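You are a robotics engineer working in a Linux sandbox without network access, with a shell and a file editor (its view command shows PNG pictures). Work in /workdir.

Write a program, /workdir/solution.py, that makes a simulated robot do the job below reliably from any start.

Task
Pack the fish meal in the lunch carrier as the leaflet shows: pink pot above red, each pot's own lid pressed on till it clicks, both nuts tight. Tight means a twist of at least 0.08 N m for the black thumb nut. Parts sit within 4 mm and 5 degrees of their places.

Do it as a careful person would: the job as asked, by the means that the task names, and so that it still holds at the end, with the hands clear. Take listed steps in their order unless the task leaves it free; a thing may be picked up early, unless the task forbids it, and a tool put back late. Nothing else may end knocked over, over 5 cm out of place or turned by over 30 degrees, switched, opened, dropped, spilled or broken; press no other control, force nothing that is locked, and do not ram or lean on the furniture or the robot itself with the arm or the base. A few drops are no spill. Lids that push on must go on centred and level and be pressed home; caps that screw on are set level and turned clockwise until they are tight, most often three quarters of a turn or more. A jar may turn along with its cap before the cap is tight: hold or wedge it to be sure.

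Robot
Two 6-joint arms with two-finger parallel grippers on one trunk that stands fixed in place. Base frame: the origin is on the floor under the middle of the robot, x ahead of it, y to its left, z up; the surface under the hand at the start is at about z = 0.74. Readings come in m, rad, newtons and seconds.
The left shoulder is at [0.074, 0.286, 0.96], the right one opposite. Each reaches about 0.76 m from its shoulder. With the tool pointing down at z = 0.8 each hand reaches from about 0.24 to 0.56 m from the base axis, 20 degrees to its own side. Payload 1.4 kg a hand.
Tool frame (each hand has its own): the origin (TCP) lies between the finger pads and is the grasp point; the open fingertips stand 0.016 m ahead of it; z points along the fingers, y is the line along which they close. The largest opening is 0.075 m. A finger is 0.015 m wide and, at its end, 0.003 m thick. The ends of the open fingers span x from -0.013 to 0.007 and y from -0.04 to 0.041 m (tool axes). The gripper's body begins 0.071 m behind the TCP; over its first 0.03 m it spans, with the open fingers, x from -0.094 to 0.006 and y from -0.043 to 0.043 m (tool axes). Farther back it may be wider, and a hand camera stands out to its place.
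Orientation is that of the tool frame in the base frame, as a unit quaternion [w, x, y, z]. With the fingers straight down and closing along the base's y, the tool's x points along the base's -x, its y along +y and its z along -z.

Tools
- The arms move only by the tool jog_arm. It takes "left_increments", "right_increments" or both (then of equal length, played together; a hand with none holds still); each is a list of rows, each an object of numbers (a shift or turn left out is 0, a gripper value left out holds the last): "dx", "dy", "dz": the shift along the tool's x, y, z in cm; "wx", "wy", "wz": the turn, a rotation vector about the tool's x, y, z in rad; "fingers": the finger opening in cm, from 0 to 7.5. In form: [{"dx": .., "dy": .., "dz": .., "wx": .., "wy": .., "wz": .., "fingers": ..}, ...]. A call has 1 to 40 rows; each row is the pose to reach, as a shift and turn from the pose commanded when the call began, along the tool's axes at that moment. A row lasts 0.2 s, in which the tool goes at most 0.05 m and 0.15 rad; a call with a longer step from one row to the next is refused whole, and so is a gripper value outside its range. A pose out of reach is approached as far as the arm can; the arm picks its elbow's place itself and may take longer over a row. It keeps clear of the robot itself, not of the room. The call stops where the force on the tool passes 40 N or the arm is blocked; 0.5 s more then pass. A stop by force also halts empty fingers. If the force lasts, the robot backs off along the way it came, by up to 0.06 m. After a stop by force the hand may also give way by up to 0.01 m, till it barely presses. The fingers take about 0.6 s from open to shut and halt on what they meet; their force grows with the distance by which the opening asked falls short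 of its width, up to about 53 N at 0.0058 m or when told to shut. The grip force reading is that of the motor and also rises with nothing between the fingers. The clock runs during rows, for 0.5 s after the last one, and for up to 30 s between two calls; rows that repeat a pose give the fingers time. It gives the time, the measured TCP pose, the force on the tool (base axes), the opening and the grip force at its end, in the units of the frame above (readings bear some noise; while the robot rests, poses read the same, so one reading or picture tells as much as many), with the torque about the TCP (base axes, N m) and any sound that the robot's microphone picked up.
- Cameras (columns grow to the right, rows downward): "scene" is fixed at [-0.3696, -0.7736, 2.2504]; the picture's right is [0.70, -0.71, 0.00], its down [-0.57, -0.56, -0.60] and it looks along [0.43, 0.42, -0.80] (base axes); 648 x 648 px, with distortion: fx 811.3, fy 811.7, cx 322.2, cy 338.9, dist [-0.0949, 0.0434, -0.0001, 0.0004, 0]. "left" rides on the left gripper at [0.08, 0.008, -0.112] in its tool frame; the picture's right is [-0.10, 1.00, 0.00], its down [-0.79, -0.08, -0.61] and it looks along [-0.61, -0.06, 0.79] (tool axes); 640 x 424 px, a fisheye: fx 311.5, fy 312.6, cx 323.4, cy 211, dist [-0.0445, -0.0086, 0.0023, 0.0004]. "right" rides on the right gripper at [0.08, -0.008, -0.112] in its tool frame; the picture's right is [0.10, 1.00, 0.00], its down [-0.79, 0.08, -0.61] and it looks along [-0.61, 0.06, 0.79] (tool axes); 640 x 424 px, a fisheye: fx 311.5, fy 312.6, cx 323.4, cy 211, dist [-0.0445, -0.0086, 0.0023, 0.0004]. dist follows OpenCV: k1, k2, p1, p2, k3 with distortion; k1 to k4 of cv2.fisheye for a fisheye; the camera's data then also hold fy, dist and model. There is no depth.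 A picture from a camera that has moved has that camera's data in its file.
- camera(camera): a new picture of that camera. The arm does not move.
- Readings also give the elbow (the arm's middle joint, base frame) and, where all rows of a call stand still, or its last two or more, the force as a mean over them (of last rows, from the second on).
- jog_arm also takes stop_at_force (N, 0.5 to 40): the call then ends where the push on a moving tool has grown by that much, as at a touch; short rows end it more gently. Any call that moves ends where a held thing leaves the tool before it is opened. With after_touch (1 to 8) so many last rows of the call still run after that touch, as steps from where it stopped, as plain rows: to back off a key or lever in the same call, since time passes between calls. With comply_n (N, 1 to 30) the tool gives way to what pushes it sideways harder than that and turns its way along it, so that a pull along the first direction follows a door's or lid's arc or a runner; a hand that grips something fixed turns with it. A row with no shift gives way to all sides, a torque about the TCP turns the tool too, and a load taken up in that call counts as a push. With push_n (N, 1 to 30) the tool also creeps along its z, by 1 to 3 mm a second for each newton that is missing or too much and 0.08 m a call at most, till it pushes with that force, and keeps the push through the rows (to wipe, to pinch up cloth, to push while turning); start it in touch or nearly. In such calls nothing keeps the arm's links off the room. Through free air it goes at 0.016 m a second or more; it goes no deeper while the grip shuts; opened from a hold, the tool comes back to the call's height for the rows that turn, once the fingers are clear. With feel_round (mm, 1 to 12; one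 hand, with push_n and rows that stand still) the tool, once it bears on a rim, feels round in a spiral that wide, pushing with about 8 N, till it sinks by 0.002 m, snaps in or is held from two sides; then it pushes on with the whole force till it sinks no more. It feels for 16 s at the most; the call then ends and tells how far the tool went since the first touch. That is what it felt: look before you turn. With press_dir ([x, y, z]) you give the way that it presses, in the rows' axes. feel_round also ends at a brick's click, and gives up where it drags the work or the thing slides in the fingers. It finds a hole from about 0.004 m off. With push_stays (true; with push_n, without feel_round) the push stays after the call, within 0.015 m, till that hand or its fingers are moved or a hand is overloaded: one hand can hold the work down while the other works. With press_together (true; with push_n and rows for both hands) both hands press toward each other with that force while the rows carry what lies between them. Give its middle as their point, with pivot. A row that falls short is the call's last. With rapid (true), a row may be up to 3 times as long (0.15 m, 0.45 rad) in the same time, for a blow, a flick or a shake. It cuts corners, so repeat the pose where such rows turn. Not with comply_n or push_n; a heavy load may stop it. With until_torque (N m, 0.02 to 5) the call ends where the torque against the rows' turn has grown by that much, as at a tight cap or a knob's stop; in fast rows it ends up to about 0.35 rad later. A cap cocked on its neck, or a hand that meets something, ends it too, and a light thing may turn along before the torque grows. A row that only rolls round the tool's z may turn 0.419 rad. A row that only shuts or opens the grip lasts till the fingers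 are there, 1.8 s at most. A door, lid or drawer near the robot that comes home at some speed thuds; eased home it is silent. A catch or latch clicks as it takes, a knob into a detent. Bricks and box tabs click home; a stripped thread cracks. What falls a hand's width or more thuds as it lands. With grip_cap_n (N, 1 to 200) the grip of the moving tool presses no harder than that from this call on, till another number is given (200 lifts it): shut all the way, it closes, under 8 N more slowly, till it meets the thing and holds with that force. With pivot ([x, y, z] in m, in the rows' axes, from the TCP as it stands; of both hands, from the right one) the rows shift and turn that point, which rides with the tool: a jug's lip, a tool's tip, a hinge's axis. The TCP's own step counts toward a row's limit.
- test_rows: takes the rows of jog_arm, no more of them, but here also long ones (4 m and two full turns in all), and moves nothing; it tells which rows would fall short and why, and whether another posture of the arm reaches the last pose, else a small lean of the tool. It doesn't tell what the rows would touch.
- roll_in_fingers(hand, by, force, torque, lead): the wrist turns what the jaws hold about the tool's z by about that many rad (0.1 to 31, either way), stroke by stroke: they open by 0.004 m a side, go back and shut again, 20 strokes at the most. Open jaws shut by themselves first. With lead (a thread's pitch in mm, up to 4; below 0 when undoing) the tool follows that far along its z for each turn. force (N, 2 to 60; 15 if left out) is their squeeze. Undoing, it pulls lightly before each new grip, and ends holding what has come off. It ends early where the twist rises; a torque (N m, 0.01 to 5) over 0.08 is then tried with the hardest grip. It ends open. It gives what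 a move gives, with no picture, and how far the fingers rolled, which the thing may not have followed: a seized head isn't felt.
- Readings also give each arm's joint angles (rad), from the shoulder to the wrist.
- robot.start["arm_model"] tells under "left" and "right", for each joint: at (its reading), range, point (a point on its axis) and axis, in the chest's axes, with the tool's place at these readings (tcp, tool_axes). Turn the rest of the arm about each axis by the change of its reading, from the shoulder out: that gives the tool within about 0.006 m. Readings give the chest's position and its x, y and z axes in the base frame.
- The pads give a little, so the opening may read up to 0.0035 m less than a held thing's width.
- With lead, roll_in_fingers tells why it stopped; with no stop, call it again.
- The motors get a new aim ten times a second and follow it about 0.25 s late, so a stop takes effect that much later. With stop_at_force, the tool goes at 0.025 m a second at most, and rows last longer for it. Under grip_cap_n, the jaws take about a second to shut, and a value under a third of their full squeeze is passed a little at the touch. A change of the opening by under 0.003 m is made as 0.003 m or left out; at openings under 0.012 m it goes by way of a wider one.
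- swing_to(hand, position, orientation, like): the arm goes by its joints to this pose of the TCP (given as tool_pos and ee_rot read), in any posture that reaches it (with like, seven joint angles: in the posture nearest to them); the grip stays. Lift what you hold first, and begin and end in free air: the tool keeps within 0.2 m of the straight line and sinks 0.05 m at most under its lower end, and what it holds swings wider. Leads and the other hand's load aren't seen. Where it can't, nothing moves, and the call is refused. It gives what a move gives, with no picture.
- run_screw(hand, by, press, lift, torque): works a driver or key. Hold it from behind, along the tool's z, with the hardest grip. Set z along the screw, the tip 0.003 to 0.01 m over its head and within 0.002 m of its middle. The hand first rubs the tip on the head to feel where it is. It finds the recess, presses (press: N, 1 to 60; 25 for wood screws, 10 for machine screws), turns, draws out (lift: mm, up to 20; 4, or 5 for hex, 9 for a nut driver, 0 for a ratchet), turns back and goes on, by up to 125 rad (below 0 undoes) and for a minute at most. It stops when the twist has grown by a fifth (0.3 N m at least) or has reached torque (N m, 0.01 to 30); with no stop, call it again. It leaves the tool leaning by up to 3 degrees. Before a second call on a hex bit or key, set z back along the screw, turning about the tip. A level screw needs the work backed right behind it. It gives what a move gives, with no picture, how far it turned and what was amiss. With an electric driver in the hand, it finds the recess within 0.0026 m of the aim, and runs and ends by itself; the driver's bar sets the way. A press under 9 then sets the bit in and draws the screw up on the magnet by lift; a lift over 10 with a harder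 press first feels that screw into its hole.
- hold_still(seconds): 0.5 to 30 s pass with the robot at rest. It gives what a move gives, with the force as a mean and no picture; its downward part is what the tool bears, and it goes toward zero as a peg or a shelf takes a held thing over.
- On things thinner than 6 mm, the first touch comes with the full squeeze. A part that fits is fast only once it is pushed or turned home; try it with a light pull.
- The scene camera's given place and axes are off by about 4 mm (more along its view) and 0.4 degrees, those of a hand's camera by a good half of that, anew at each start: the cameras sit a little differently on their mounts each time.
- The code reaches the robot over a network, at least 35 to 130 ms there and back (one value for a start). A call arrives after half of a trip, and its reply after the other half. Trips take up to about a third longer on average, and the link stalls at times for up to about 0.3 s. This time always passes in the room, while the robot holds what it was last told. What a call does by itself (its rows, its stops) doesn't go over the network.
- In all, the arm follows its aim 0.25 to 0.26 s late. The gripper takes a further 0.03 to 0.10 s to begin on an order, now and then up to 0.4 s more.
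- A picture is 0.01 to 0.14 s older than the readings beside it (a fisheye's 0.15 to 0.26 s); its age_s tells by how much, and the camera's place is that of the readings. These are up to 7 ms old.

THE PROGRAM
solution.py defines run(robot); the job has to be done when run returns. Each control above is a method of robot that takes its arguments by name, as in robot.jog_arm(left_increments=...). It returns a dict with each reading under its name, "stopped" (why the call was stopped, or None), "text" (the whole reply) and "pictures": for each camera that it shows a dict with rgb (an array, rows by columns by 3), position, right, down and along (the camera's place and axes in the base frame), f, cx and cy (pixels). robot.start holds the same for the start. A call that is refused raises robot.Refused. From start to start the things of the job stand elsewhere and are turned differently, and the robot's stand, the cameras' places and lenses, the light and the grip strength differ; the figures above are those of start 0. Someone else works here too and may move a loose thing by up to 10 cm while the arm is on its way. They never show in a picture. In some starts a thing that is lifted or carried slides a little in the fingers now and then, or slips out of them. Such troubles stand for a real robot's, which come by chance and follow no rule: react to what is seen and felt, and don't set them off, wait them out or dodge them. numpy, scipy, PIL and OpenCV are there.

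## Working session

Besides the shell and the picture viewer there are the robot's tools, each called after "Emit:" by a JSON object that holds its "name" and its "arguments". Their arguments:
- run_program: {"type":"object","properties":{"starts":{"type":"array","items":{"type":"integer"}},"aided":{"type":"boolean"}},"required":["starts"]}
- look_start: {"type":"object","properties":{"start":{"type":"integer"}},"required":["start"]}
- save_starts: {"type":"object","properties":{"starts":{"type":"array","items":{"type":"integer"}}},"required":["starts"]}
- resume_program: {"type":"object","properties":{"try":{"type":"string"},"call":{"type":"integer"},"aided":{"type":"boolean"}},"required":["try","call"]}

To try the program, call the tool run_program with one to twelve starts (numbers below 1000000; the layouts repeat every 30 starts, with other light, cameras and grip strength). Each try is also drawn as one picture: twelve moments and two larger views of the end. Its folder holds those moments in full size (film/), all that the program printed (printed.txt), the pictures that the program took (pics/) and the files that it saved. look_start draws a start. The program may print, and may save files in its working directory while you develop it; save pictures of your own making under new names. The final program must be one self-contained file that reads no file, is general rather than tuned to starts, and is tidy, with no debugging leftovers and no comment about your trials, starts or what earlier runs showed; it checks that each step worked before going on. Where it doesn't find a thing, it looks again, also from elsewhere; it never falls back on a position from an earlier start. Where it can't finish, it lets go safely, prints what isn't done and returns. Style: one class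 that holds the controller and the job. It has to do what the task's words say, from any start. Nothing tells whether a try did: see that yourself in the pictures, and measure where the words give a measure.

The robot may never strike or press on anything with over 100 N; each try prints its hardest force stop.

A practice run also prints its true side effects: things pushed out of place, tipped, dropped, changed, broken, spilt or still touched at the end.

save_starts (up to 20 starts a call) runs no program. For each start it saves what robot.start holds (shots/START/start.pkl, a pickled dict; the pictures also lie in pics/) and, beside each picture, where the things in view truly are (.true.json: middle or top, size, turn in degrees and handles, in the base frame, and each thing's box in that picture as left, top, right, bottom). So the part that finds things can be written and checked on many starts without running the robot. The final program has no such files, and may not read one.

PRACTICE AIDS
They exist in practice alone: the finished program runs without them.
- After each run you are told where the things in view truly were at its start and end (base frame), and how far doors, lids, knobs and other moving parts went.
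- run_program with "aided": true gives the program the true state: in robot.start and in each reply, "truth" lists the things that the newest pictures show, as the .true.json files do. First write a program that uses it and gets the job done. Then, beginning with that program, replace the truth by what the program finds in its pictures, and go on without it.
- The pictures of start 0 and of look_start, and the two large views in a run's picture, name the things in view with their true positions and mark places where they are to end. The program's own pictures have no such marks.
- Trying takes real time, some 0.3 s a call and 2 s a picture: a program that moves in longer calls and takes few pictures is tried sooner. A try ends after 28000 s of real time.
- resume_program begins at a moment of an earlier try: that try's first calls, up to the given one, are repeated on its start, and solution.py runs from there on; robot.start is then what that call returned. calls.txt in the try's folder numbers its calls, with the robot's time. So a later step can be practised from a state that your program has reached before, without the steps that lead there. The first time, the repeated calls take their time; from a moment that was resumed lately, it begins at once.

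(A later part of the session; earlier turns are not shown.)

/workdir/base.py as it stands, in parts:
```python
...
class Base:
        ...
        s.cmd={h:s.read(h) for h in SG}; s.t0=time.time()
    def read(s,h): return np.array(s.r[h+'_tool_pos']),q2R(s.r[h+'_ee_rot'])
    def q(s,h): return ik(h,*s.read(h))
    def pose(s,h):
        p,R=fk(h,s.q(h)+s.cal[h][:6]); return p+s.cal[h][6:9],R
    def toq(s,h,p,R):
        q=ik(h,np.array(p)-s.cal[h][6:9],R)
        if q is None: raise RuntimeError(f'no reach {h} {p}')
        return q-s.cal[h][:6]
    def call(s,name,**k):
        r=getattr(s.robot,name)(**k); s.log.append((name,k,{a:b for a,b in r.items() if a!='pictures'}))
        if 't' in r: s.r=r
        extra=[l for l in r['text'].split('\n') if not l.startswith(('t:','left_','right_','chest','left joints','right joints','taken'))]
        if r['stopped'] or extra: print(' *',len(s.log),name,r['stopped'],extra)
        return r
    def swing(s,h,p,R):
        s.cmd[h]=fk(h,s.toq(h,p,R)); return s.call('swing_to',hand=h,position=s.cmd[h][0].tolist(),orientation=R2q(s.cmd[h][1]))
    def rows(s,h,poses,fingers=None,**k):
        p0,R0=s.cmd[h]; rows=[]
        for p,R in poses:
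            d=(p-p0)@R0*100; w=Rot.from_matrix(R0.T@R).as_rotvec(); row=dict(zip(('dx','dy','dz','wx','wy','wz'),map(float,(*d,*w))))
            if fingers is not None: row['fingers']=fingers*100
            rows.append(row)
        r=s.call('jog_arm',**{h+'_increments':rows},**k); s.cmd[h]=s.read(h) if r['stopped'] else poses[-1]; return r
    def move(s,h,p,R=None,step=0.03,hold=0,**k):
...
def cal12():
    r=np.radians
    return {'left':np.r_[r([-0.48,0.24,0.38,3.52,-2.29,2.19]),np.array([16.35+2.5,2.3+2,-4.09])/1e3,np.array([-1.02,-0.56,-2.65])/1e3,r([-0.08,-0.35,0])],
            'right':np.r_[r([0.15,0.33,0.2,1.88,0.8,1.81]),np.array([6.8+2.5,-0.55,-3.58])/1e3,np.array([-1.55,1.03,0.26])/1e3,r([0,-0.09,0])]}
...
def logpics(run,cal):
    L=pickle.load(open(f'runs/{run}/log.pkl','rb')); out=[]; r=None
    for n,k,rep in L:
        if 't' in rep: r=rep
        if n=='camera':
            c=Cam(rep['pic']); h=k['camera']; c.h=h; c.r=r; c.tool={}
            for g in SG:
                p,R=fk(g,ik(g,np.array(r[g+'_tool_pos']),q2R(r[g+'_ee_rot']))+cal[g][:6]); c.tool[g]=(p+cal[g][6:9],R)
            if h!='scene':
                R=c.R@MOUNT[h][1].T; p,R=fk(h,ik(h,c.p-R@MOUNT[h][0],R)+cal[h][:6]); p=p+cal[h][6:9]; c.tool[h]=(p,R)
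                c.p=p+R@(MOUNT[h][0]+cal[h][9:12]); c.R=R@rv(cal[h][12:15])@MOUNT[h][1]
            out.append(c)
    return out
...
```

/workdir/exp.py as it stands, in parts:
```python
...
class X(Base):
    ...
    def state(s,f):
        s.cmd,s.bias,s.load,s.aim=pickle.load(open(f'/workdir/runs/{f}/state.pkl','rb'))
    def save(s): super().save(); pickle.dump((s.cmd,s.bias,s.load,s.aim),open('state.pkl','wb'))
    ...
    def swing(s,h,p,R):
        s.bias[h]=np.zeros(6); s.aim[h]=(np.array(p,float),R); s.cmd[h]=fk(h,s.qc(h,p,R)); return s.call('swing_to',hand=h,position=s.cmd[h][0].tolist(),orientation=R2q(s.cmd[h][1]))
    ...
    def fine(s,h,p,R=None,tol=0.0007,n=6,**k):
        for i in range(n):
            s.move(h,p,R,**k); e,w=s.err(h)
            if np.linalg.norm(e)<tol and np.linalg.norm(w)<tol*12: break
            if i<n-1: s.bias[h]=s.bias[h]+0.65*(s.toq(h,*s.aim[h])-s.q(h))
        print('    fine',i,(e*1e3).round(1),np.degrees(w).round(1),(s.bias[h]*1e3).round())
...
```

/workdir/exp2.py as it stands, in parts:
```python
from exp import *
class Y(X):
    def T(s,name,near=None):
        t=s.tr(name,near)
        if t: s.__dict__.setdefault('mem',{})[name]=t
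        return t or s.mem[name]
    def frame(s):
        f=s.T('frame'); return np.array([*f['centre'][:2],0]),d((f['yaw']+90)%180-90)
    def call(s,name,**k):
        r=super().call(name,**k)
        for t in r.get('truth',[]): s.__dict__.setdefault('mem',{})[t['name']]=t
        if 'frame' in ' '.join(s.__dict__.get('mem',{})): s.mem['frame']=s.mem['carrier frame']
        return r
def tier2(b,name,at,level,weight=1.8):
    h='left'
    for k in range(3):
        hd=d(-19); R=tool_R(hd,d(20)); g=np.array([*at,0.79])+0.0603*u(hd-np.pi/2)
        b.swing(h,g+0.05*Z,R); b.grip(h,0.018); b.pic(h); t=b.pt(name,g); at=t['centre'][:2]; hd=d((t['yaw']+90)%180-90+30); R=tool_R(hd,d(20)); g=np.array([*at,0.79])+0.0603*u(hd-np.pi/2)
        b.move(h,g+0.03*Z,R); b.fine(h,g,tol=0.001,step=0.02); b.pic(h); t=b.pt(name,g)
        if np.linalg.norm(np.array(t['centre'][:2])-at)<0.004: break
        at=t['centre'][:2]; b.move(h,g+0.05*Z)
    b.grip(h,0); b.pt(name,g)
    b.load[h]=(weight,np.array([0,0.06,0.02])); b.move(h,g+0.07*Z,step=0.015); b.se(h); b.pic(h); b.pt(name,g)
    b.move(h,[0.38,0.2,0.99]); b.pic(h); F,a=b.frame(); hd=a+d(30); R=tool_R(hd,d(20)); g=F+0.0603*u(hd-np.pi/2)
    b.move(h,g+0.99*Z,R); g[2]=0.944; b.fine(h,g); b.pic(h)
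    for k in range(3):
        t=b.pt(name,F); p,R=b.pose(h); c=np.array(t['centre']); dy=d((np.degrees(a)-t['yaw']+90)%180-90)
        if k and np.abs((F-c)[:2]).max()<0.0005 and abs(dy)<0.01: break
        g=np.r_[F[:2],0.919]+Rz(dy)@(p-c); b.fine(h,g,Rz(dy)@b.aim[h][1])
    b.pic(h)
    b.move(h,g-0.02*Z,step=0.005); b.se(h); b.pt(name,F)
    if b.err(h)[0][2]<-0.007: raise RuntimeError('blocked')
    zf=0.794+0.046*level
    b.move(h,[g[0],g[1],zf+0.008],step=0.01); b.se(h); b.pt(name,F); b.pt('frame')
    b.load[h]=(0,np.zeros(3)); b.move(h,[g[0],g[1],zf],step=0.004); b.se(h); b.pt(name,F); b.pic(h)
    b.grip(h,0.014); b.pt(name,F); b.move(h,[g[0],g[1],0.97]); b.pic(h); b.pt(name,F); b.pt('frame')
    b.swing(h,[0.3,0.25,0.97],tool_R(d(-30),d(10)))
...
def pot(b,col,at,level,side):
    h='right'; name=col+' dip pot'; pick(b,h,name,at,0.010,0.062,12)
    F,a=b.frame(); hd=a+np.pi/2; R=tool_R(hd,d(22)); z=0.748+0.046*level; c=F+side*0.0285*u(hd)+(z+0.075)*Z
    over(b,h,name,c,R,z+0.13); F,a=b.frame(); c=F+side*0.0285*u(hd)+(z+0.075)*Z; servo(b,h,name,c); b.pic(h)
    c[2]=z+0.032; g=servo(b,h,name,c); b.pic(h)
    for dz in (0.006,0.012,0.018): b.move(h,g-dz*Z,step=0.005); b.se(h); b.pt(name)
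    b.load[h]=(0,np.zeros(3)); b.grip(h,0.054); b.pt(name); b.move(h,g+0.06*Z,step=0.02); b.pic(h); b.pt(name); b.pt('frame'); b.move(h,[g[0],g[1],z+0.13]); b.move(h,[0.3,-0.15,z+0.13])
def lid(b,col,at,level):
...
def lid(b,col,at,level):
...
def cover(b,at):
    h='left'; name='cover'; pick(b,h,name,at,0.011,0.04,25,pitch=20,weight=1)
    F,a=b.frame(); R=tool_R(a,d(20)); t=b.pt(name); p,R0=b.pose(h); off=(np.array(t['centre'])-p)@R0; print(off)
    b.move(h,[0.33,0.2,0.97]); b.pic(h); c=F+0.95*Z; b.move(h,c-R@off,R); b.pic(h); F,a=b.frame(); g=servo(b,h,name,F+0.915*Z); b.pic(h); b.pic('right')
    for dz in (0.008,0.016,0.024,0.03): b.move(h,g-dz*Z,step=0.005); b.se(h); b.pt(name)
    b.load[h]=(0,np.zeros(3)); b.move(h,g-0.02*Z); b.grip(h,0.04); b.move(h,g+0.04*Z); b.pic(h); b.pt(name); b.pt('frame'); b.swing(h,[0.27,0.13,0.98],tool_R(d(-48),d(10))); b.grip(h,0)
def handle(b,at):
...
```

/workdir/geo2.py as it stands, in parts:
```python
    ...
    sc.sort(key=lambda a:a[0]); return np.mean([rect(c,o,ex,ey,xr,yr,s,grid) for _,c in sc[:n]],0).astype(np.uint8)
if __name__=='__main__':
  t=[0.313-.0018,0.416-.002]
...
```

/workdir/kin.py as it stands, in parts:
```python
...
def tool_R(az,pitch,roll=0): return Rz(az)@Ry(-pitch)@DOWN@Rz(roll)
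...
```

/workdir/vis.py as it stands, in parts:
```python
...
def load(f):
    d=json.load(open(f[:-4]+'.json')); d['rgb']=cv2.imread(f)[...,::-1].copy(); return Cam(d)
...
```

Emit:
{"name": "resume_program", "arguments": {"try": "010_start12", "call": 275, "aided": true}}

```text
start 12: the program crashed; ended at 294 s after 64 calls; force stops 0; side effects: tier is still touched; picture: runs/011_start12/film.png
truly, at the start (base frame, m): carrier frame middle [0.463, -0.008, 0.833], turned 177.0 degrees; rice tier middle [0.472, 0.404, 0.769], turned -49.0 degrees; cup tier middle [0.462, 0.263, 0.769], turned -49.0 degrees; cup tier middle [0.313, 0.416, 0.769], turned -49.0 degrees; red dip pot middle [0.507, -0.303, 0.76], turned -90.0 degrees; yellow dip pot middle [0.606, -0.275, 0.756], turned -162.0 degrees; pink dip pot middle [0.462, -0.37, 0.76], turned -90.0 degrees; green dip pot middle [0.462, -0.237, 0.76], turned -90.0 degrees; round carrier cover middle [0.303, 0.274, 0.754], turned -94.0 degrees; carrier handle middle [0.277, -0.23, 0.765], turned -90.0 degrees; red dip lid middle [0.367, -0.237, 0.749], turned -90.0 degrees; yellow dip lid middle [0.367, -0.37, 0.749], turned -90.0 degrees; pink dip lid middle [0.412, -0.17, 0.749], turned -90.0 degrees; green dip lid middle [0.412, -0.303, 0.749], turned -90.0 degrees; black thumb nut middle [0.196, -0.247, 0.747], turned -157.0 degrees; black thumb nut middle [0.257, -0.37, 0.751], turned -90.0 degrees
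truly, at the end (base frame, m): carrier frame middle [0.365, -0.008, 0.833], turned 136.0 degrees; rice tier middle [0.365, -0.008, 0.773], turned -44.0 degrees; cup tier middle [0.364, -0.008, 0.819], turned -44.0 degrees; cup tier middle [0.367, -0.009, 0.926], turned -48.0 degrees; red dip pot middle [0.343, -0.029, 0.814], turned -43.0 degrees; yellow dip pot middle [0.383, 0.013, 0.814], turned -114.0 degrees; pink dip pot middle [0.462, -0.37, 0.76], turned -90.0 degrees; green dip pot middle [0.462, -0.237, 0.76], turned -90.0 degrees; round carrier cover middle [0.303, 0.274, 0.754], turned -94.0 degrees; carrier handle middle [0.277, -0.23, 0.765], turned -90.0 degrees; red dip lid middle [0.343, -0.029, 0.828], turned -55.0 degrees; yellow dip lid middle [0.383, 0.013, 0.828], turned -31.0 degrees; pink dip lid middle [0.412, -0.17, 0.749], turned -90.0 degrees; green dip lid middle [0.412, -0.303, 0.749], turned -90.0 degrees; black thumb nut middle [0.196, -0.247, 0.747], turned -157.0 degrees; black thumb nut middle [0.257, -0.37, 0.751], turned -90.0 degrees
3] F [-1.1, -1.5, 12.0] T [0.01, -0.06, 0.0] w 0.0524 11.8
    red dip lid ([0.344, -0.03, 0.829], -55.0, 0, [0.824, 0.834])
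   16 z 0.8374 err [1.5 1.  3.1] [ 0.3 -0.5 -0.3] F [-0.7, -0.5, 14.7] T [0.06, -0.06, -0.02] w 0.0525 12.1
    red dip lid ([0.344, -0.03, 0.829], -55.0, 0, [0.824, 0.834])
 * 37 jog_arm None ['heard: snap']
   20 z 0.8323 err [3.  2.3 8.1] [ 0.9 -0.9 -0.5] F [0.6, 1.1, 14.3] T [-0.06, -0.11, -0.01] w 0.0524 11.7
    red dip lid ([0.344, -0.03, 0.828], -55.0, 1, [0.823, 0.833])
    red dip lid ([0.343, -0.029, 0.828], -55.0, 0, [0.823, 0.833])
    red dip lid ([0.343, -0.029, 0.828], -55.0, 0, [0.823, 0.833])
    frame ([0.365, -0.008, 0.833], 136.0, 0, [0.74, 0.927])
    cup tier ([0.313, 0.416, 0.769], -49.0, 0, [0.744, 0.794])
    fine 1 [-0.3  0.4 -0.9] [-0.   0.1  0.2] [-2.  2.  2. -2.  0. -0.]
    cup tier ([0.313, 0.416, 0.769], -49.0, 0, [0.744, 0.794])
    cup tier ([0.315, 0.411, 0.769], -53.0, 0, [0.744, 0.794])
    z 0.8583 err [ 0.2 -0.1  1.7] [-0.  -0.6 -0. ] F [2.7, 1.0, -2.3] T [-0.06, 0.02, -0.03] w 0.0024 56.2
    cup tier ([0.313, 0.412, 0.837], -52.0, 1, [0.81, 0.863])
    fine 5 [ 0.3  0.3 -1.3] [0.  0.2 0.1] [ 3. -1. -4.  4.  2.  4.]
    cup tier ([0.364, -0.008, 0.819], -44.0, 0, [0.794, 0.844])
real 153.1934540271759
Traceback (most recent call last):
  File "solution.py", line 9, in run
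    tier2(b,'cup tier',[0.313,0.416],2)
    ~~~~~^^^^^^^^^^^^^^^^^^^^^^^^^^^^^^
  File "/workdir/exp2.py", line 29, in tier2
    g=np.r_[F[:2],0.919]+Rz(dy)@(p-c); b.fine(h,g,Rz(dy)@b.aim[h][1])
                                       ~~~~~~^^^^^^^^^^^^^^^^^^^^^^^^
  File "/workdir/exp.py", line 34, in fine
    s.move(h,p,R,**k); e,w=s.err(h)
    ~~~~~~^^^^^^^^^^^
  File "/workdir/exp2.py", line 83, in _move
    w=Rot.from_matrix(R@R0.T).as_rotvec(); off=ik(h,*s.cmd[h])-s.qc(h,p0,R0); pe,Re=fk(h,s.qc(h,p,R))
                                                                                         ~~~~^^^^^^^
  File "/workdir/exp.py", line 18, in qc
    q=s.toq(h,p,R); pp,RR,P,A=fk(h,q,True); w,c=s.load[h]
  File "/workdir/base.py", line 16, in toq
    if q is None: raise RuntimeError(f'no reach {h} {p}')
                  ^^^^^^^^^^^^^^^^^^^^^^^^^^^^^^^^^^^^^^^
RuntimeError: no reach left [ 0.3511 -0.0668  1.0453]
```

```bash
cd /workdir && python3 - <<'EOF'
s=open('exp2.py').read()
s=s.replace("""g[2]=0.944; b.fine(h,g); b.pic(h)
    for k in range(3):""","""g[2]=0.944; b.fine(h,g); b.pic(h); tier3(b,name,level)
def tier3(b,name,level):
    h='left'; F,a=b.frame()
    for k in range(3):""")
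s=s.replace("""class Y(X):
""","""class Y(X):
    def tr(s,name,near=None,r=None):
        if name!='cup tier': return super().tr(name,near,r)
        T=[t for t in s.last['truth'] if name in t['name']]; T.sort(key=lambda t:np.linalg.norm(np.array(t['centre'])-s.pose('left')[0]-s.pose('left')[1]@[0,0.06,0.02])); return T[0] if T else None
""")
open('exp2.py','w').write(s)
EOF
cat > solution.py <<'EOF'
import sys; sys.path.insert(0,'/workdir')
from exp2 import *
def run(robot):
  b=Y(robot,cal12())
  try:
    b.state('011_start12'); b.pic('left'); tier3(b,'cup tier',2)
    pot(b,'green',[0.462,-0.237],2,1)
    pot(b,'pink',[0.462,-0.37],2,-1)
    lid(b,'green',[0.412,-0.303],2)
    lid(b,'pink',[0.412,-0.17],2)
    b.swing('right',[0.27,-0.12,0.97],tool_R(d(45),d(12)))
    cover(b,[0.303,0.274])
    handle(b,[0.277,-0.23])
  finally: b.save()
EOF
tail -3 runs/011_start12/calls.txt; cut -c1-170 runs/011_start12/printed.txt | head -45 | tail -30
```

```text
337 293.7 s jog_arm
338 294.4 s jog_arm
339 294.5 s camera
    z 0.8481 err [-1.9 -1.1 -2.7] [ 0.   0.  -0.2] F [0.5, -0.1, 0.5] T [-0.02, -0.03, 0.02] w 0.0524 11.8
    red dip lid ([0.345, -0.028, 0.836], -55.0, 1, [0.831, 0.841])
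    z 0.8463 err [-1.6 -1.8 -5.9] [ 0.1  0.2 -0.2] F [0.4, 1.4, 2.3] T [-0.02, 0.1, -0.02] w 0.0524 12.0
    red dip lid ([0.345, -0.028, 0.835], -55.0, 1, [0.829, 0.84])
   3 z 0.8404 err [0.6 0.1 0. ] [ 0.1 -0.2 -0.2] F [-1.9, -1.0, 2.2] T [0.08, -0.04, -0.03] w 0.0524 12.5
    red dip lid ([0.344, -0.03, 0.829], -55.0, 0, [0.824, 0.834])
   6 z 0.8400 err [0.8 0.1 0.4] [ 0.2 -0.3 -0.2] F [-0.9, -0.2, 7.8] T [0.02, 0.01, 0.01] w 0.0524 11.8
    red dip lid ([0.344, -0.03, 0.829], -55.0, 0, [0.824, 0.834])
   9 z 0.8395 err [0.9 0.4 0.9] [ 0.2 -0.3 -0.3] F [-0.4, -0.4, 9.8] T [0.0, 0.03, -0.01] w 0.0524 12.2
    red dip lid ([0.344, -0.03, 0.829], -55.0, 0, [0.824, 0.834])
   12 z 0.8386 err [1.3 0.8 1.9] [ 0.4 -0.4 -0.3] F [-1.1, -1.5, 12.0] T [0.01, -0.06, 0.0] w 0.0524 11.8
    red dip lid ([0.344, -0.03, 0.829], -55.0, 0, [0.824, 0.834])
   16 z 0.8374 err [1.5 1.  3.1] [ 0.3 -0.5 -0.3] F [-0.7, -0.5, 14.7] T [0.06, -0.06, -0.02] w 0.0525 12.1
    red dip lid ([0.344, -0.03, 0.829], -55.0, 0, [0.824, 0.834])
 * 37 jog_arm None ['heard: snap']
   20 z 0.8323 err [3.  2.3 8.1] [ 0.9 -0.9 -0.5] F [0.6, 1.1, 14.3] T [-0.06, -0.11, -0.01] w 0.0524 11.7
    red dip lid ([0.344, -0.03, 0.828], -55.0, 1, [0.823, 0.833])
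    red dip lid ([0.343, -0.029, 0.828], -55.0, 0, [0.823, 0.833])
    red dip lid ([0.343, -0.029, 0.828], -55.0, 0, [0.823, 0.833])
    frame ([0.365, -0.008, 0.833], 136.0, 0, [0.74, 0.927])
    cup tier ([0.313, 0.416, 0.769], -49.0, 0, [0.744, 0.794])
    fine 1 [-0.3  0.4 -0.9] [-0.   0.1  0.2] [-2.  2.  2. -2.  0. -0.]
    cup tier ([0.313, 0.416, 0.769], -49.0, 0, [0.744, 0.794])
    cup tier ([0.315, 0.411, 0.769], -53.0, 0, [0.744, 0.794])
    z 0.8583 err [ 0.2 -0.1  1.7] [-0.  -0.6 -0. ] F [2.7, 1.0, -2.3] T [-0.06, 0.02, -0.03] w 0.0024 56.2
    cup tier ([0.313, 0.412, 0.837], -52.0, 1, [0.81, 0.863])
    fine 5 [ 0.3  0.3 -1.3] [0.  0.2 0.1] [ 3. -1. -4.  4.  2.  4.]
    cup tier ([0.364, -0.008, 0.819], -44.0, 0, [0.794, 0.844])
real 153.1934540271759
Traceback (most recent call last):
```

Emit:
{"name": "resume_program", "arguments": {"try": "011_start12", "call": 338, "aided": true}}

```text
start 12: the program crashed; ended at 458 s after 189 calls; force stops 0; side effects: none; picture: runs/012_start12/film.png
truly, at the start (base frame, m): carrier frame middle [0.463, -0.008, 0.833], turned 177.0 degrees; rice tier middle [0.472, 0.404, 0.769], turned -49.0 degrees; cup tier middle [0.462, 0.263, 0.769], turned -49.0 degrees; cup tier middle [0.313, 0.416, 0.769], turned -49.0 degrees; red dip pot middle [0.507, -0.303, 0.76], turned -90.0 degrees; yellow dip pot middle [0.606, -0.275, 0.756], turned -162.0 degrees; pink dip pot middle [0.462, -0.37, 0.76], turned -90.0 degrees; green dip pot middle [0.462, -0.237, 0.76], turned -90.0 degrees; round carrier cover middle [0.303, 0.274, 0.754], turned -94.0 degrees; carrier handle middle [0.277, -0.23, 0.765], turned -90.0 degrees; red dip lid middle [0.367, -0.237, 0.749], turned -90.0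 degrees; yellow dip lid middle [0.367, -0.37, 0.749], turned -90.0 degrees; pink dip lid middle [0.412, -0.17, 0.749], turned -90.0 degrees; green dip lid middle [0.412, -0.303, 0.749], turned -90.0 degrees; black thumb nut middle [0.196, -0.247, 0.747], turned -157.0 degrees; black thumb nut middle [0.257, -0.37, 0.751], turned -90.0 degrees
truly, at the end (base frame, m): carrier frame middle [0.365, -0.008, 0.833], turned 136.0 degrees; rice tier middle [0.365, -0.008, 0.773], turned -44.0 degrees; cup tier middle [0.364, -0.008, 0.819], turned -44.0 degrees; cup tier middle [0.364, -0.008, 0.865], turned -44.0 degrees; pink dip pot middle [0.345, -0.03, 0.86], turned -34.0 degrees; round carrier cover middle [0.303, 0.274, 0.754], turned -94.0 degrees; carrier handle middle [0.277, -0.23, 0.765], turned -90.0 degrees; pink dip lid middle [0.347, -0.027, 0.878], turned -63.0 degrees; green dip lid middle [0.384, 0.012, 0.875], turned -43.0 degrees; black thumb nut middle [0.196, -0.247, 0.747], turned -157.0 degrees; black thumb nut middle [0.257, -0.37, 0.751], turned -90.0 degrees; lunch carrier leaflet middle [0.67, 0.03, 0.873], turned -90.0 degrees; right lunch tray middle [0.392, -0.27, 0.745], turned -90.0 degrees; left lunch tray middle [0.387, 0.339, 0.745], turned -94.0 degrees
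 the arm would meet the robot's body; short by 0.011 m and 0.0 rad)"]
 * 181 jog_arm None ["left hand out of reach, approached as far as the arm can: row 1 (row 1: the arm would meet the robot's body; short by 0.011 m and 0.0 rad)"]
    fine 5 [  0.2   2.  -18.6] [ 0.3  0.1 -0.1] [ -21.  301.   87. -383.    4.  -30.]
    cover ([0.303, 0.274, 0.754], -94.0, 0, [0.744, 0.765])
    z 0.7853 err [  1.6   1.4 -17.3] [ 0.  -0.1 -0.3] F [-0.7, 0.0, -0.1] T [-0.02, 0.0, 0.01] w 0.0 31.9
    cover ([0.303, 0.274, 0.754], -94.0, 0, [0.744, 0.765])
    z 0.8368 err [-20.3   3.3  -8.8] [ 0.1  0.1 -0.2] F [0.8, -0.8, -1.6] T [-0.02, -0.04, 0.01] w 0.0 32.2
    cover ([0.303, 0.274, 0.754], -94.0, 0, [0.744, 0.765])
    cover ([0.303, 0.274, 0.754], -94.0, 0, [0.744, 0.765])
[0.0399 0.0012 0.0735]
 * 188 jog_arm None ["left hand out of reach, approached as far as the arm can: row 8 (row 8: the arm can't take that pose from this posture; short by 0.016 m and 0.035 rad)"]
    cover ([0.303, 0.274, 0.754], -94.0, 0, [0.744, 0.765])
real 428.52017736434937
Traceback (most recent call last):
  File "solution.py", line 12, in run
    cover(b,[0.303,0.274])
    ~~~~~^^^^^^^^^^^^^^^^^
  File "/workdir/exp2.py", line 112, in cover
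    b.move(h,[0.33,0.2,0.97]); b.pic(h); c=F+0.95*Z; b.move(h,c-R@off,R); b.pic(h); F,a=b.frame(); g=servo(b,h,name,F+0.915*Z); b.pic(h); b.pic('right')
                                                                                                     ~~~~~^^^^^^^^^^^^^^^^^^^^
  File "/workdir/exp2.py", line 60, in servo
    g=b.pose(h)[0]+e; b.fine(h,g)
                      ~~~~~~^^^^^
  File "/workdir/exp.py", line 34, in fine
    s.move(h,p,R,**k); e,w=s.err(h)
    ~~~~~~^^^^^^^^^^^
  File "/workdir/exp2.py", line 88, in _move
    w=Rot.from_matrix(R@R0.T).as_rotvec(); off=ik(h,*s.cmd[h])-s.qc(h,p0,R0); pe,Re=fk(h,s.qc(h,p,R))
                                                                                         ~~~~^^^^^^^
  File "/workdir/exp.py", line 18, in qc
    q=s.toq(h,p,R); pp,RR,P,A=fk(h,q,True); w,c=s.load[h]
  File "/workdir/base.py", line 16, in toq
    if q is None: raise RuntimeError(f'no reach {h} {p}')
                  ^^^^^^^^^^^^^^^^^^^^^^^^^^^^^^^^^^^^^^^
RuntimeError: no reach left [ 0.5106 -0.3421  1.1327]
```

```bash
cd /workdir && cut -c1-150 runs/012_start12/printed.txt | grep -v "^    fine" | sed -e 's/ dip / /' | awk 'NR<=12 || NR>=48' | head -90; ls runs/012_start12/pics/*.png | sed 's/.*\///' | tr '\n' ' '
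```

```text
    cup tier ([0.367, -0.009, 0.926], -48.0, 1, [0.9, 0.952])
    cup tier ([0.364, -0.008, 0.919], -44.0, 1, [0.893, 0.945])
    cup tier ([0.365, -0.009, 0.919], -44.0, 1, [0.893, 0.945])
    z 0.9206 err [-0.8  0.9 -2.6] [0.2 0.3 0.1] F [-3.6, 3.5, -3.5] T [-0.13, -0.09, -0.03] w 0.0024 56.1
    cup tier ([0.365, -0.009, 0.902], -44.0, 1, [0.876, 0.928])
    z 0.8994 err [ 0.7  2.  -5.4] [0.2 0.4 0.4] F [-1.4, 2.7, -3.1] T [-0.09, 0.01, 0.0] w 0.0024 55.9
    cup tier ([0.366, -0.009, 0.881], -44.0, 1, [0.855, 0.907])
    frame ([0.365, -0.008, 0.833], 136.0, 0, [0.74, 0.927])
    z 0.8863 err [ 1.3  0.6 -0.3] [ 0.  -0.5  0.2] F [0.4, 0.6, -2.0] T [-0.05, 0.08, -0.04] w 0.0024 55.8
    cup tier ([0.364, -0.008, 0.868], -44.0, 1, [0.842, 0.894])
    cup tier ([0.364, -0.008, 0.865], -44.0, 0, [0.84, 0.89])
    cup tier ([0.364, -0.008, 0.865], -44.0, 0, [0.84, 0.89])
    pink pot ([0.346, -0.029, 0.873], -34.0, 1, [0.856, 0.889])
    z 0.8905 err [-0.3  0.8 -4. ] [-0.2  0.2  0. ] F [-0.9, -0.5, -0.9] T [0.01, 0.01, 0.03] w 0.0461 8.1
    pink pot ([0.346, -0.029, 0.87], -34.0, 1, [0.854, 0.887])
    z 0.8860 err [-0.6  0.3 -5.5] [-0.5  0.5 -0. ] F [0.6, -0.9, 0.4] T [-0.01, 0.0, -0.02] w 0.0461 8.4
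    pink pot ([0.346, -0.029, 0.866], -34.0, 1, [0.85, 0.883])
    z 0.8825 err [ 0.9  0.6 -8. ] [-0.5  0.4 -0.1] F [-0.2, -0.4, 0.9] T [-0.01, 0.07, -0.02] w 0.0461 8.6
    pink pot ([0.345, -0.029, 0.863], -33.0, 1, [0.846, 0.879])
    pink pot ([0.345, -0.029, 0.86], -34.0, 0, [0.844, 0.876])
    pink pot ([0.345, -0.029, 0.86], -34.0, 0, [0.844, 0.876])
    frame ([0.365, -0.008, 0.833], 136.0, 0, [0.74, 0.927])
    green lid ([0.412, -0.303, 0.749], -90.0, 0, [0.744, 0.754])
    green lid ([0.412, -0.303, 0.749], -90.0, 0, [0.744, 0.754])
    z 0.7597 err [0.  0.4 0.5] [-0.1 -0.   0. ] F [-0.6, 0.1, 0.9] T [0.02, 0.01, -0.01] w 0.0529 13.8
    green lid ([0.412, -0.303, 0.749], -90.0, 0, [0.744, 0.754])
    z 0.8148 err [2.1 0.2 5.4] [-0.1 -0.5 -0.1] F [-2.0, -0.3, -0.7] T [-0.02, -0.05, 0.06] w 0.0529 13.7
    green lid ([0.409, -0.303, 0.804], -90.0, 1, [0.798, 0.809])
    green lid ([0.409, -0.303, 0.804], -90.0, 1, [0.798, 0.809])
    in hand [-3.3345  0.1504 12.9249]
    green lid ([0.384, 0.011, 0.958], -44.0, 1, [0.953, 0.964])
    green lid ([0.382, 0.01, 0.905], -44.0, 1, [0.9, 0.911])
    green lid ([0.384, 0.012, 0.895], -43.0, 1, [0.89, 0.901])
    green lid ([0.384, 0.012, 0.889], -43.0, 1, [0.883, 0.894])
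    green pot ([0.385, 0.013, 0.86], -53.0, 0, [0.844, 0.876])
    z 0.8983 err [ 0.7 -0.7 -6.2] [-0.3  0.3 -0.4] F [1.5, 0.3, 0.8] T [-0.05, 0.04, -0.01] w 0.0529 13.8
    green lid ([0.385, 0.013, 0.886], -43.0, 1, [0.881, 0.891])
    z 0.8947 err [-0.5 -0.8 -7.6] [-0.3  0.3 -0.2] F [0.4, 0.4, 0.4] T [0.02, 0.01, 0.05] w 0.0529 13.8
    green lid ([0.386, 0.014, 0.883], -43.0, 1, [0.877, 0.888])
   3 z 0.8871 err [ 2.5  2.  -0.1] [ 0.4 -0.4 -0.3] F [0.4, -0.5, 3.0] T [0.05, 0.05, 0.05] w 0.0529 14.0
    green lid ([0.383, 0.011, 0.875], -43.0, 1, [0.87, 0.881])
   6 z 0.8870 err [2.9 1.6 0.1] [ 0.5 -0.6 -0.3] F [1.9, 1.1, 4.5] T [0.04, 0.05, 0.04] w 0.0529 13.8
    green lid ([0.383, 0.011, 0.875], -43.0, 1, [0.87, 0.881])
   9 z 0.8860 err [2.7 2.5 1. ] [ 0.5 -0.7 -0.2] F [-0.1, -0.1, 9.0] T [0.09, 0.02, -0.02] w 0.0529 13.9
    green lid ([0.383, 0.011, 0.875], -43.0, 1, [0.87, 0.88])
   12 z 0.8853 err [3.6 1.8 1.7] [ 0.5 -0.7 -0.3] F [0.3, 0.2, 10.8] T [0.06, 0.05, -0.01] w 0.0529 13.6
    green lid ([0.383, 0.011, 0.875], -43.0, 0, [0.87, 0.88])
   16 z 0.8838 err [3.9 2.8 3.2] [ 0.6 -0.8 -0.3] F [-1.7, -1.1, 15.1] T [0.08, -0.02, 0.01] w 0.0529 13.1
    green lid ([0.383, 0.011, 0.875], -43.0, 0, [0.87, 0.88])
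   20 z 0.8828 err [4.2 3.3 4.2] [ 0.6 -0.8 -0.3] F [0.3, -0.7, 18.4] T [0.07, -0.03, -0.01] w 0.0531 13.9
    green lid ([0.383, 0.011, 0.875], -43.0, 1, [0.869, 0.88])
    green lid ([0.383, 0.012, 0.875], -43.0, 0, [0.87, 0.88])
    green lid ([0.383, 0.012, 0.875], -43.0, 0, [0.87, 0.88])
    frame ([0.365, -0.008, 0.833], 136.0, 0, [0.74, 0.927])
    pink lid ([0.412, -0.17, 0.749], -90.0, 0, [0.744, 0.754])
    pink lid ([0.412, -0.17, 0.749], -90.0, 0, [0.744, 0.754])
    z 0.7596 err [0.7 0.8 0.6] [0.  0.1 0.2] F [0.3, 0.2, 0.1] T [0.0, -0.01, 0.0] w 0.0531 13.2
    pink lid ([0.411, -0.17, 0.749], -90.0, 0, [0.744, 0.754])
    z 0.8154 err [1.8 0.8 4.9] [ 0.3 -0.5  0.1] F [0.3, 0.7, -1.3] T [0.0, -0.08, 0.01] w 0.0531 13.1
    pink lid ([0.41, -0.171, 0.804], -90.0, 1, [0.799, 0.81])
    pink lid ([0.41, -0.171, 0.804], -90.0, 1, [0.799, 0.81])
    in hand [-3.7681 -0.1347 13.6873]
    pink lid ([0.343, -0.031, 0.955], -65.0, 0, [0.949, 0.96])
    pink lid ([0.347, -0.026, 0.904], -64.0, 1, [0.899, 0.909])
    pink lid ([0.349, -0.024, 0.893], -64.0, 0, [0.888, 0.899])
    pink lid ([0.346, -0.027, 0.886], -64.0, 0, [0.88, 0.891])
    pink pot ([0.345, -0.029, 0.86], -34.0, 0, [0.844, 0.876])
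    z 0.8939 err [-0.7 -0.4 -2.9] [-0.3  0.  -0. ] F [0.3, -1.0, 1.0] T [-0.02, 0.06, 0.01] w 0.0531 13.0
    pink lid ([0.346, -0.028, 0.882], -64.0, 0, [0.877, 0.887])
    z 0.8921 err [-1.5 -1.4 -6.1] [-0.5  0.5 -0. ] F [0.1, -0.6, 1.1] T [0.01, 0.01, 0.02] w 0.0531 12.7
    pink lid ([0.347, -0.027, 0.881], -64.0, 1, [0.875, 0.886])
   3 z 0.8894 err [-0.1 -1.3 -3.5] [-0.4  0.2 -0.2] F [1.3, 1.5, 5.2] T [-0.12, -0.02, 0.05] w 0.0529 12.6
    pink lid ([0.346, -0.028, 0.878], -64.0, 9, [0.868, 0.889])
   6 z 0.8881 err [-0.4 -0.5 -2.2] [-0.4  0.3 -0. ] F [-1.0, -0.2, 5.2] T [0.02, -0.08, -0.01] w 0.0529 12.1
    pink lid ([0.346, -0.028, 0.878], -64.0, 10, [0.867, 0.889])
   9 z 0.8874 err [-0.1 -0.1 -1.4] [-0.3  0.1  0. ] F [-1.2, -0.6, 8.3] T [0.02, -0.07, 0.03] w 0.0529 12.8
    pink lid ([0.346, -0.027, 0.878], -64.0, 10, [0.867, 0.889])
   12 z 0.8860 err [-0.2 -0.  -0. ] [-0.4 -0.  -0. ] F [-0.7, -0.4, 9.5] T [0.09, -0.06, -0.02] w 0.0529 12.4
    pink lid ([0.346, -0.027, 0.878], -63.0, 11, [0.866, 0.889])
   16 z 0.8835 err [1.  0.8 2.5] [ 0.1 -0.5  0. ] F [0.7, 1.0, 12.6] T [0.0, -0.05, -0.01] w 0.0529 12.8
    pink lid ([0.346, -0.028, 0.878], -63.0, 11, [0.866, 0.889])
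   20 z 0.8800 err [1.9 1.2 5.9] [ 0.2 -0.6 -0.1] F [-1.1, -1.0, 15.7] T [0.19, -0.01, -0.09] w 0.0532 14.2
    pink lid ([0.346, -0.027, 0.878], -63.0, 11, [0.866, 0.89])
    pink lid ([0.347, -0.027, 0.878], -63.0, 9, [0.867, 0.889])
    pink lid ([0.347, -0.027, 0.878], -63.0, 9, [0.867, 0.889])
    frame ([0.365, -0.008, 0.833], 136.0, 0, [0.74, 0.927])
    cover ([0.303, 0.274, 0.754], -94.0, 0, [0.744, 0.765])
 * 176 jog_arm None ["left hand out of reach, approached as far as the arm can: row 1 (row 1: the arm would meet the robot's body; short by 0.005 m an
 * 177 jog_arm None ["left hand out of reach, approached as far as the arm can: row 1 (row 1: the arm would meet the robot's body; short by 0.012 m an
 * 178 jog_arm None ["left hand out of reach, approached as far as the arm can: row 1 (row 1: the arm would meet the robot's body; short by 0.012 m an
382_left.png 392_left.png 396_left.png 400_left.png 404_right.png 408_right.png 411_right.png 414_right.png 420_right.png 433_right.png 439_right.png 445_right.png 449_right.png 452_right.png 455_right.png 462_right.png 472_right.png 478_right.png 483_right.png 488_right.png 492_right.png 495_right.png 501_right.png 504_right.png 517_right.png 522_right.png 527_right.png 530_right.png 533_right.png 541_right.png 544_right.png 556_right.png 562_left.png 571_left.png 574_left.png 576_left.png 578_left.png 
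```

```bash
cd /workdir && cat plot.py | head -30; cat > fric.py <<'EOF'
from base import *
def replay(run,cmd=None):
    L=pickle.load(open(f'runs/{run}/log.pkl','rb')); cmd=cmd or {}; out=[]; prev=None
    for n,k,r in L:
        if n=='swing_to': cmd[k['hand']]=(np.array(k['position']),q2R(k['orientation'])); h=k['hand']
        elif n=='jog_arm':
            h='left' if 'left_increments' in k else 'right'; row=k[h+'_increments'][-1]
            if h not in cmd: prev=r; continue
            p,R=cmd[h]; cmd[h]=(p+R@[row['dx'],row['dy'],row['dz']]/100,R@rv([row['wx'],row['wy'],row['wz']]))
        else: continue
        q=ik(h,np.array(r[h+'_tool_pos']),q2R(r[h+'_ee_rot']))
        if prev is not None and 'reach' not in r['text']: out.append(dict(h=h,n=n,qc=ik(h,*cmd[h]),q=q,q0=ik(h,np.array(prev[h+'_tool_pos']),q2R(prev[h+'_ee_rot'])),r=r,k=k))
        prev=r
    return out
if __name__=='__main__':
    D=replay('010_start12')
    np.set_printoptions(precision=0,linewidth=200,formatter={'float':lambda x:'%5.0f'%x})
    for d in [d for d in D if d['h']=='right'][:75]: print(d['n'][:3],'%2d'%len(d['k'].get('right_increments',[])),(d['q']-d['q0'])*1e3,(d['qc']-d['q'])*1e3,d['r']['right_gripper_width'])
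EOF
python3 fric.py
```

```text
import numpy as np,cv2
def panel(series,title,w=320,h=200,yl=None):
    im=np.full((h,w,3),255,np.uint8); X=np.concatenate([s[0] for s in series]);Y=np.concatenate([s[1] for s in series])
    x0,x1=X.min(),X.max()+1e-9; y0,y1=yl or (Y.min(),Y.max()+1e-9)
    cols=[(0,0,220),(220,0,0),(0,150,0),(0,0,0),(200,0,200),(0,160,200)]
    for s,c in zip(series,cols):
        for x,y in zip(*s[:2]): cv2.circle(im,(int(8+(x-x0)/(x1-x0)*(w-16)),int(h-8-(y-y0)/(y1-y0)*(h-30))),2,c,-1)
    cv2.putText(im,f'{title} x[{x0:.2f},{x1:.2f}] y[{y0:.2f},{y1:.2f}]',(2,12),0,0.38,(0,0,0),1); cv2.rectangle(im,(0,0),(w-1,h-1),(150,150,150))
    return im
swi  0 [  -63  1042  -915  -405    16   187] [    0    -3     7    -7     5     3] 0.0304
jog  2 [    3    -3     2    -3     1     0] [   -3     0     5    -4     4     3] 0.0624
jog  3 [    1     4   248  -250     1     3] [   -4     3    -4     1     3    -1] 0.0624
jog  2 [   -3    22    29   -62    -1    -1] [   -1    13    -5     1     4     1] 0.0624
jog  1 [   -1    10     3    -3    -0    -1] [   -0    11   -10     4     7     2] 0.0624
jog  1 [   -0     6    -9     3    -0    -0] [    0     7    -7     4    10     3] 0.0624
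jog  1 [    2     2    -4     4    12     6] [   -2     3    -2     1     0    -2] 0.0624
jog  1 [   -1     0     4    -6    -1    -1] [   -2    -0    -2     4    -4    -4] 0.0624
jog  1 [   -1    -2     4    -2   -12    -5] [   -1    -1    -5     9     3    -1] 0.0624
jog  2 [    1     1    -4    11     5     2] [   -1    -2    -2    -3    -2    -2] 0.0468
jog  3 [   -4   -70   -98   174    -4    -3] [    2    -8   -10     1     2     1] 0.0468
jog  7 [  101  -775   811   -44    39    91] [    3    -8     4    -3     1     4] 0.0468
jog  9 [  629   290  -376    82   -21   -63] [    1     4   -16     8    -7    -5] 0.0468
jog  2 [    4    41    80  -121     1     2] [   -0     0     1    -5    -7    -4] 0.0468
jog  1 [   -0     2    -3     2    -8    -3] [    1    -2     7   -12    -3    -2] 0.0468
jog  1 [   -1    -2     4    -4    -2    -1] [    4    -1     8   -15     1     0] 0.0468
jog  1 [    3     1     3    -5     4     4] [    3    -1     7   -13    -1    -2] 0.0468
jog  2 [    1    51    93  -146     1    -2] [    3    -1     6   -11    -1     1] 0.0468
jog  2 [    1     7    14   -19    -0     2] [    2     2     4   -13    -1    -1] 0.0468
jog  2 [    3     7     7   -18     3     2] [   -1     4     8   -16    -3    -3] 0.0468
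jog  2 [    1    11     4   -13    -1     1] [   -2     4    15   -24    -3    -3] 0.0469
jog  2 [   -0    -0     0     0    -0    -0] [   -1     4    14   -24    -3    -3] 0.0539
jog  4 [   -2   -80  -160   249    -1    -3] [    1   -10    -4     3    -2     0] 0.0539
jog  1 [   -3   -11   -57    65    -2    -0] [    3   -10    -5     7    -1     0] 0.0539
jog  6 [ -212  -614   697   -88   -76  -197] [   -2    -7     6     3    -6    -5] 0.0539
swi  0 [ -578   657  -526  -142    59   164] [    4     7   -10    14     6     6] 0.0539
jog  2 [    2    -0    -0     1     0    -0] [    2     7    -9    13     5     7] 0.0619
jog  2 [   -2    68   135  -199    -0    -0] [    5     7     4    -4     6     7] 0.0619
jog  2 [    2    49    22   -71     0    -0] [    3     5     6    -5     5     7] 0.0619
jog  1 [    1     2     9    -7     4     8] [    4     7     1    -1     5     3] 0.0619
jog  2 [    1     5    -2     3     3     4] [    3     2     3    -4     1    -1] 0.0469
jog  3 [   -0  -104   -78   197     0    -0] [    3   -12    -3    -2     1    -1] 0.0469
jog  3 [   -0  -104  -197   302    -0    -0] [    2   -11    -4    -1     1    -2] 0.0469
jog 11 [  780  -183   231   -59   -10   -26] [    3     2    -8    -0     0    -2] 0.0469
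jog  2 [   -1    38    87  -126    -3    -4] [    2     3    -0    -8     3     1] 0.0469
jog  1 [   -1     4    -1     1    -2    -1] [    4    -1    -1   -11     4     1] 0.0469
jog  1 [   -0     0     3   -11     1     2] [    5    -3    -5    -3     4    -2] 0.0469
jog  1 [    3    -0    -5     5    -0    -4] [    4    -5    -3    -5     4    -0] 0.0469
jog  1 [   -0    -0    -2     2    -0    -0] [    4    -7    -0    -7     5     0] 0.0469
jog  2 [    5    52    99  -161     5     3] [   -0     3     0    -7    -0    -2] 0.0469
jog  1 [   -2     4     1    -1    -2    -1] [   -1     2     2    -7    -1    -2] 0.0469
jog  1 [   -4    -1     4    -2    -2    -1] [    1     4    -1    -5    -1    -0] 0.0469
jog  1 [    3     3     0    -0     2     1] [   -1     3    -2    -4    -3    -1] 0.0469
jog  1 [    0    -0    -0     0     0     0] [   -3     3    -4    -3    -5    -1] 0.0469
jog  2 [    1    11     6   -17     0     1] [   -3     3     2    -8    -5    -1] 0.0469
jog  2 [    1     9    11   -19     0     1] [   -4     6     3   -12    -6    -2] 0.0469
jog  2 [   -1     9     3   -12    -0    -1] [   -3     9    10   -22    -5    -1] 0.0469
jog  2 [   -3    -1     7   -15    -6    -0] [   -0    10     3    -7     1    -1] 0.0539
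jog  4 [   -3  -102  -167   287     1    -1] [    2    -4    -7     2    -0     1] 0.0539
jog  1 [    3   -13   -52    63    -1    -0] [   -1    -6    -7     6     0     1] 0.0539
jog  5 [ -213  -399   401     0   -74  -195] [   -3    -3     8    -4    -6    -5] 0.0539
swi  0 [ -790   192    87  -298    82   214] [   -1     6     4    -1     3     3] 0.0539
jog  2 [    1     1    -1     2     3     0] [   -2     5     5    -3     0     3] 0.0679
jog  3 [    1   194   182  -374     1     3] [   -0     4     3    -2     0     3] 0.0679
jog  2 [   -3    73    18   -88    -3    -1] [    3     4     4    -6     3     4] 0.0679
jog  1 [    3     0     5    -5     1     3] [    2     6     3    -5     4     4] 0.0679
jog  1 [    0     1    -2     3     0     0] [    2     8     4    -8     4     5] 0.0679
jog  2 [    1     3     0     1     1     3] [    1     5     4    -9     3     2] 0.0524
jog  4 [   -2  -192   -76   272    -2     0] [    3    -6    -1     1     5     2] 0.0524
jog  4 [    4  -195  -263   460     3     1] [   -0    -6    -3     2     2     1] 0.0524
jog 13 [  999   524  -646   107    -7   -19] [    6    13   -11     7     0    -1] 0.0524
jog  2 [    4    54   130  -183     3     1] [    3     8     1    -1    -2    -1] 0.0524
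jog  1 [   -1     1    -2     2    -3     0] [    4     9     1    -0    -3    -5] 0.0524
jog  1 [    1     8    -4     7    -1    -7] [    4     3     5    -6    -4    -1] 0.0524
jog  1 [    2    -2     3    -4    -0     2] [    2     1     4    -5    -5    -3] 0.0524
jog  1 [   -0    -0     0    -0    -0    -0] [    1    -1     4    -6    -6    -3] 0.0524
jog  1 [   -2    -1     1    -3    -9    -3] [    2    -2     4    -5     2    -0] 0.0524
jog  1 [   -1     2    -2     2    -1    -0] [    1    -4     6    -7     2    -1] 0.0524
jog  1 [    2    -1     7    -6     5     1] [   -1    -5     0    -1     2    -1] 0.0524
jog  1 [   -2     0    -1     3     0    -2] [   -0    -8    -3    -1     3     2] 0.0524
jog  1 [   -1    -1    -5     3    -2    -1] [    1    -9    -1    -2     7     5] 0.0524
jog  1 [    2    -5     4    -7     9     5] [   -0    -6    -4     4     0     2] 0.0524
jog  1 [   -2     2    -4     7    -6     1] [    1    -6    -2     2     3     0] 0.0524
jog  1 [   -1    13    39   -67    -1    -0] [    2     9     4    -3     4     0] 0.0524
jog  1 [    4     1     2    -3     3     1] [   -1    17     6    -3     2    -2] 0.0524
```

```bash
cd /workdir
cat > solution.py <<'EOF'
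import sys; sys.path.insert(0,'/workdir')
from base import *
def run(robot):
  b=Base(robot); h='right'
  try:
    R=tool_R(0.14,0.38); p=np.array([0.40,-0.25,0.90]); b.swing(h,p,R); q0=b.toq(h,p,R)
    for i in range(3): b.call('hold_still',seconds=1)
    for k in list(range(1,16))+list(range(14,-16,-1))+list(range(-14,1)): b.rows(h,[fk(h,q0+0.002*k*np.array([1,1,1,1,1,1]))])
    for k in list(range(1,16))+list(range(14,-1,-1)): b.rows(h,[(p-[0,0,0.001*k],R)])
    rng=np.random.default_rng(0)
    for i in range(20):
        q=q0+rng.normal(0,0.02,6); b.rows(h,[fk(h,q)]); b.call('hold_still',seconds=0.7)
        b.rows(h,[fk(h,q+a*np.array([.6,1,1,1,1,1])) for a in (0.012,-0.01,0.008,-0.006,0.004,-0.002,0)])
    print(robot.test_rows(right_increments=[{'dz':8},{'dx':20,'dz':8}]))
  finally: b.save()
EOF
```

```text
(no output)
```

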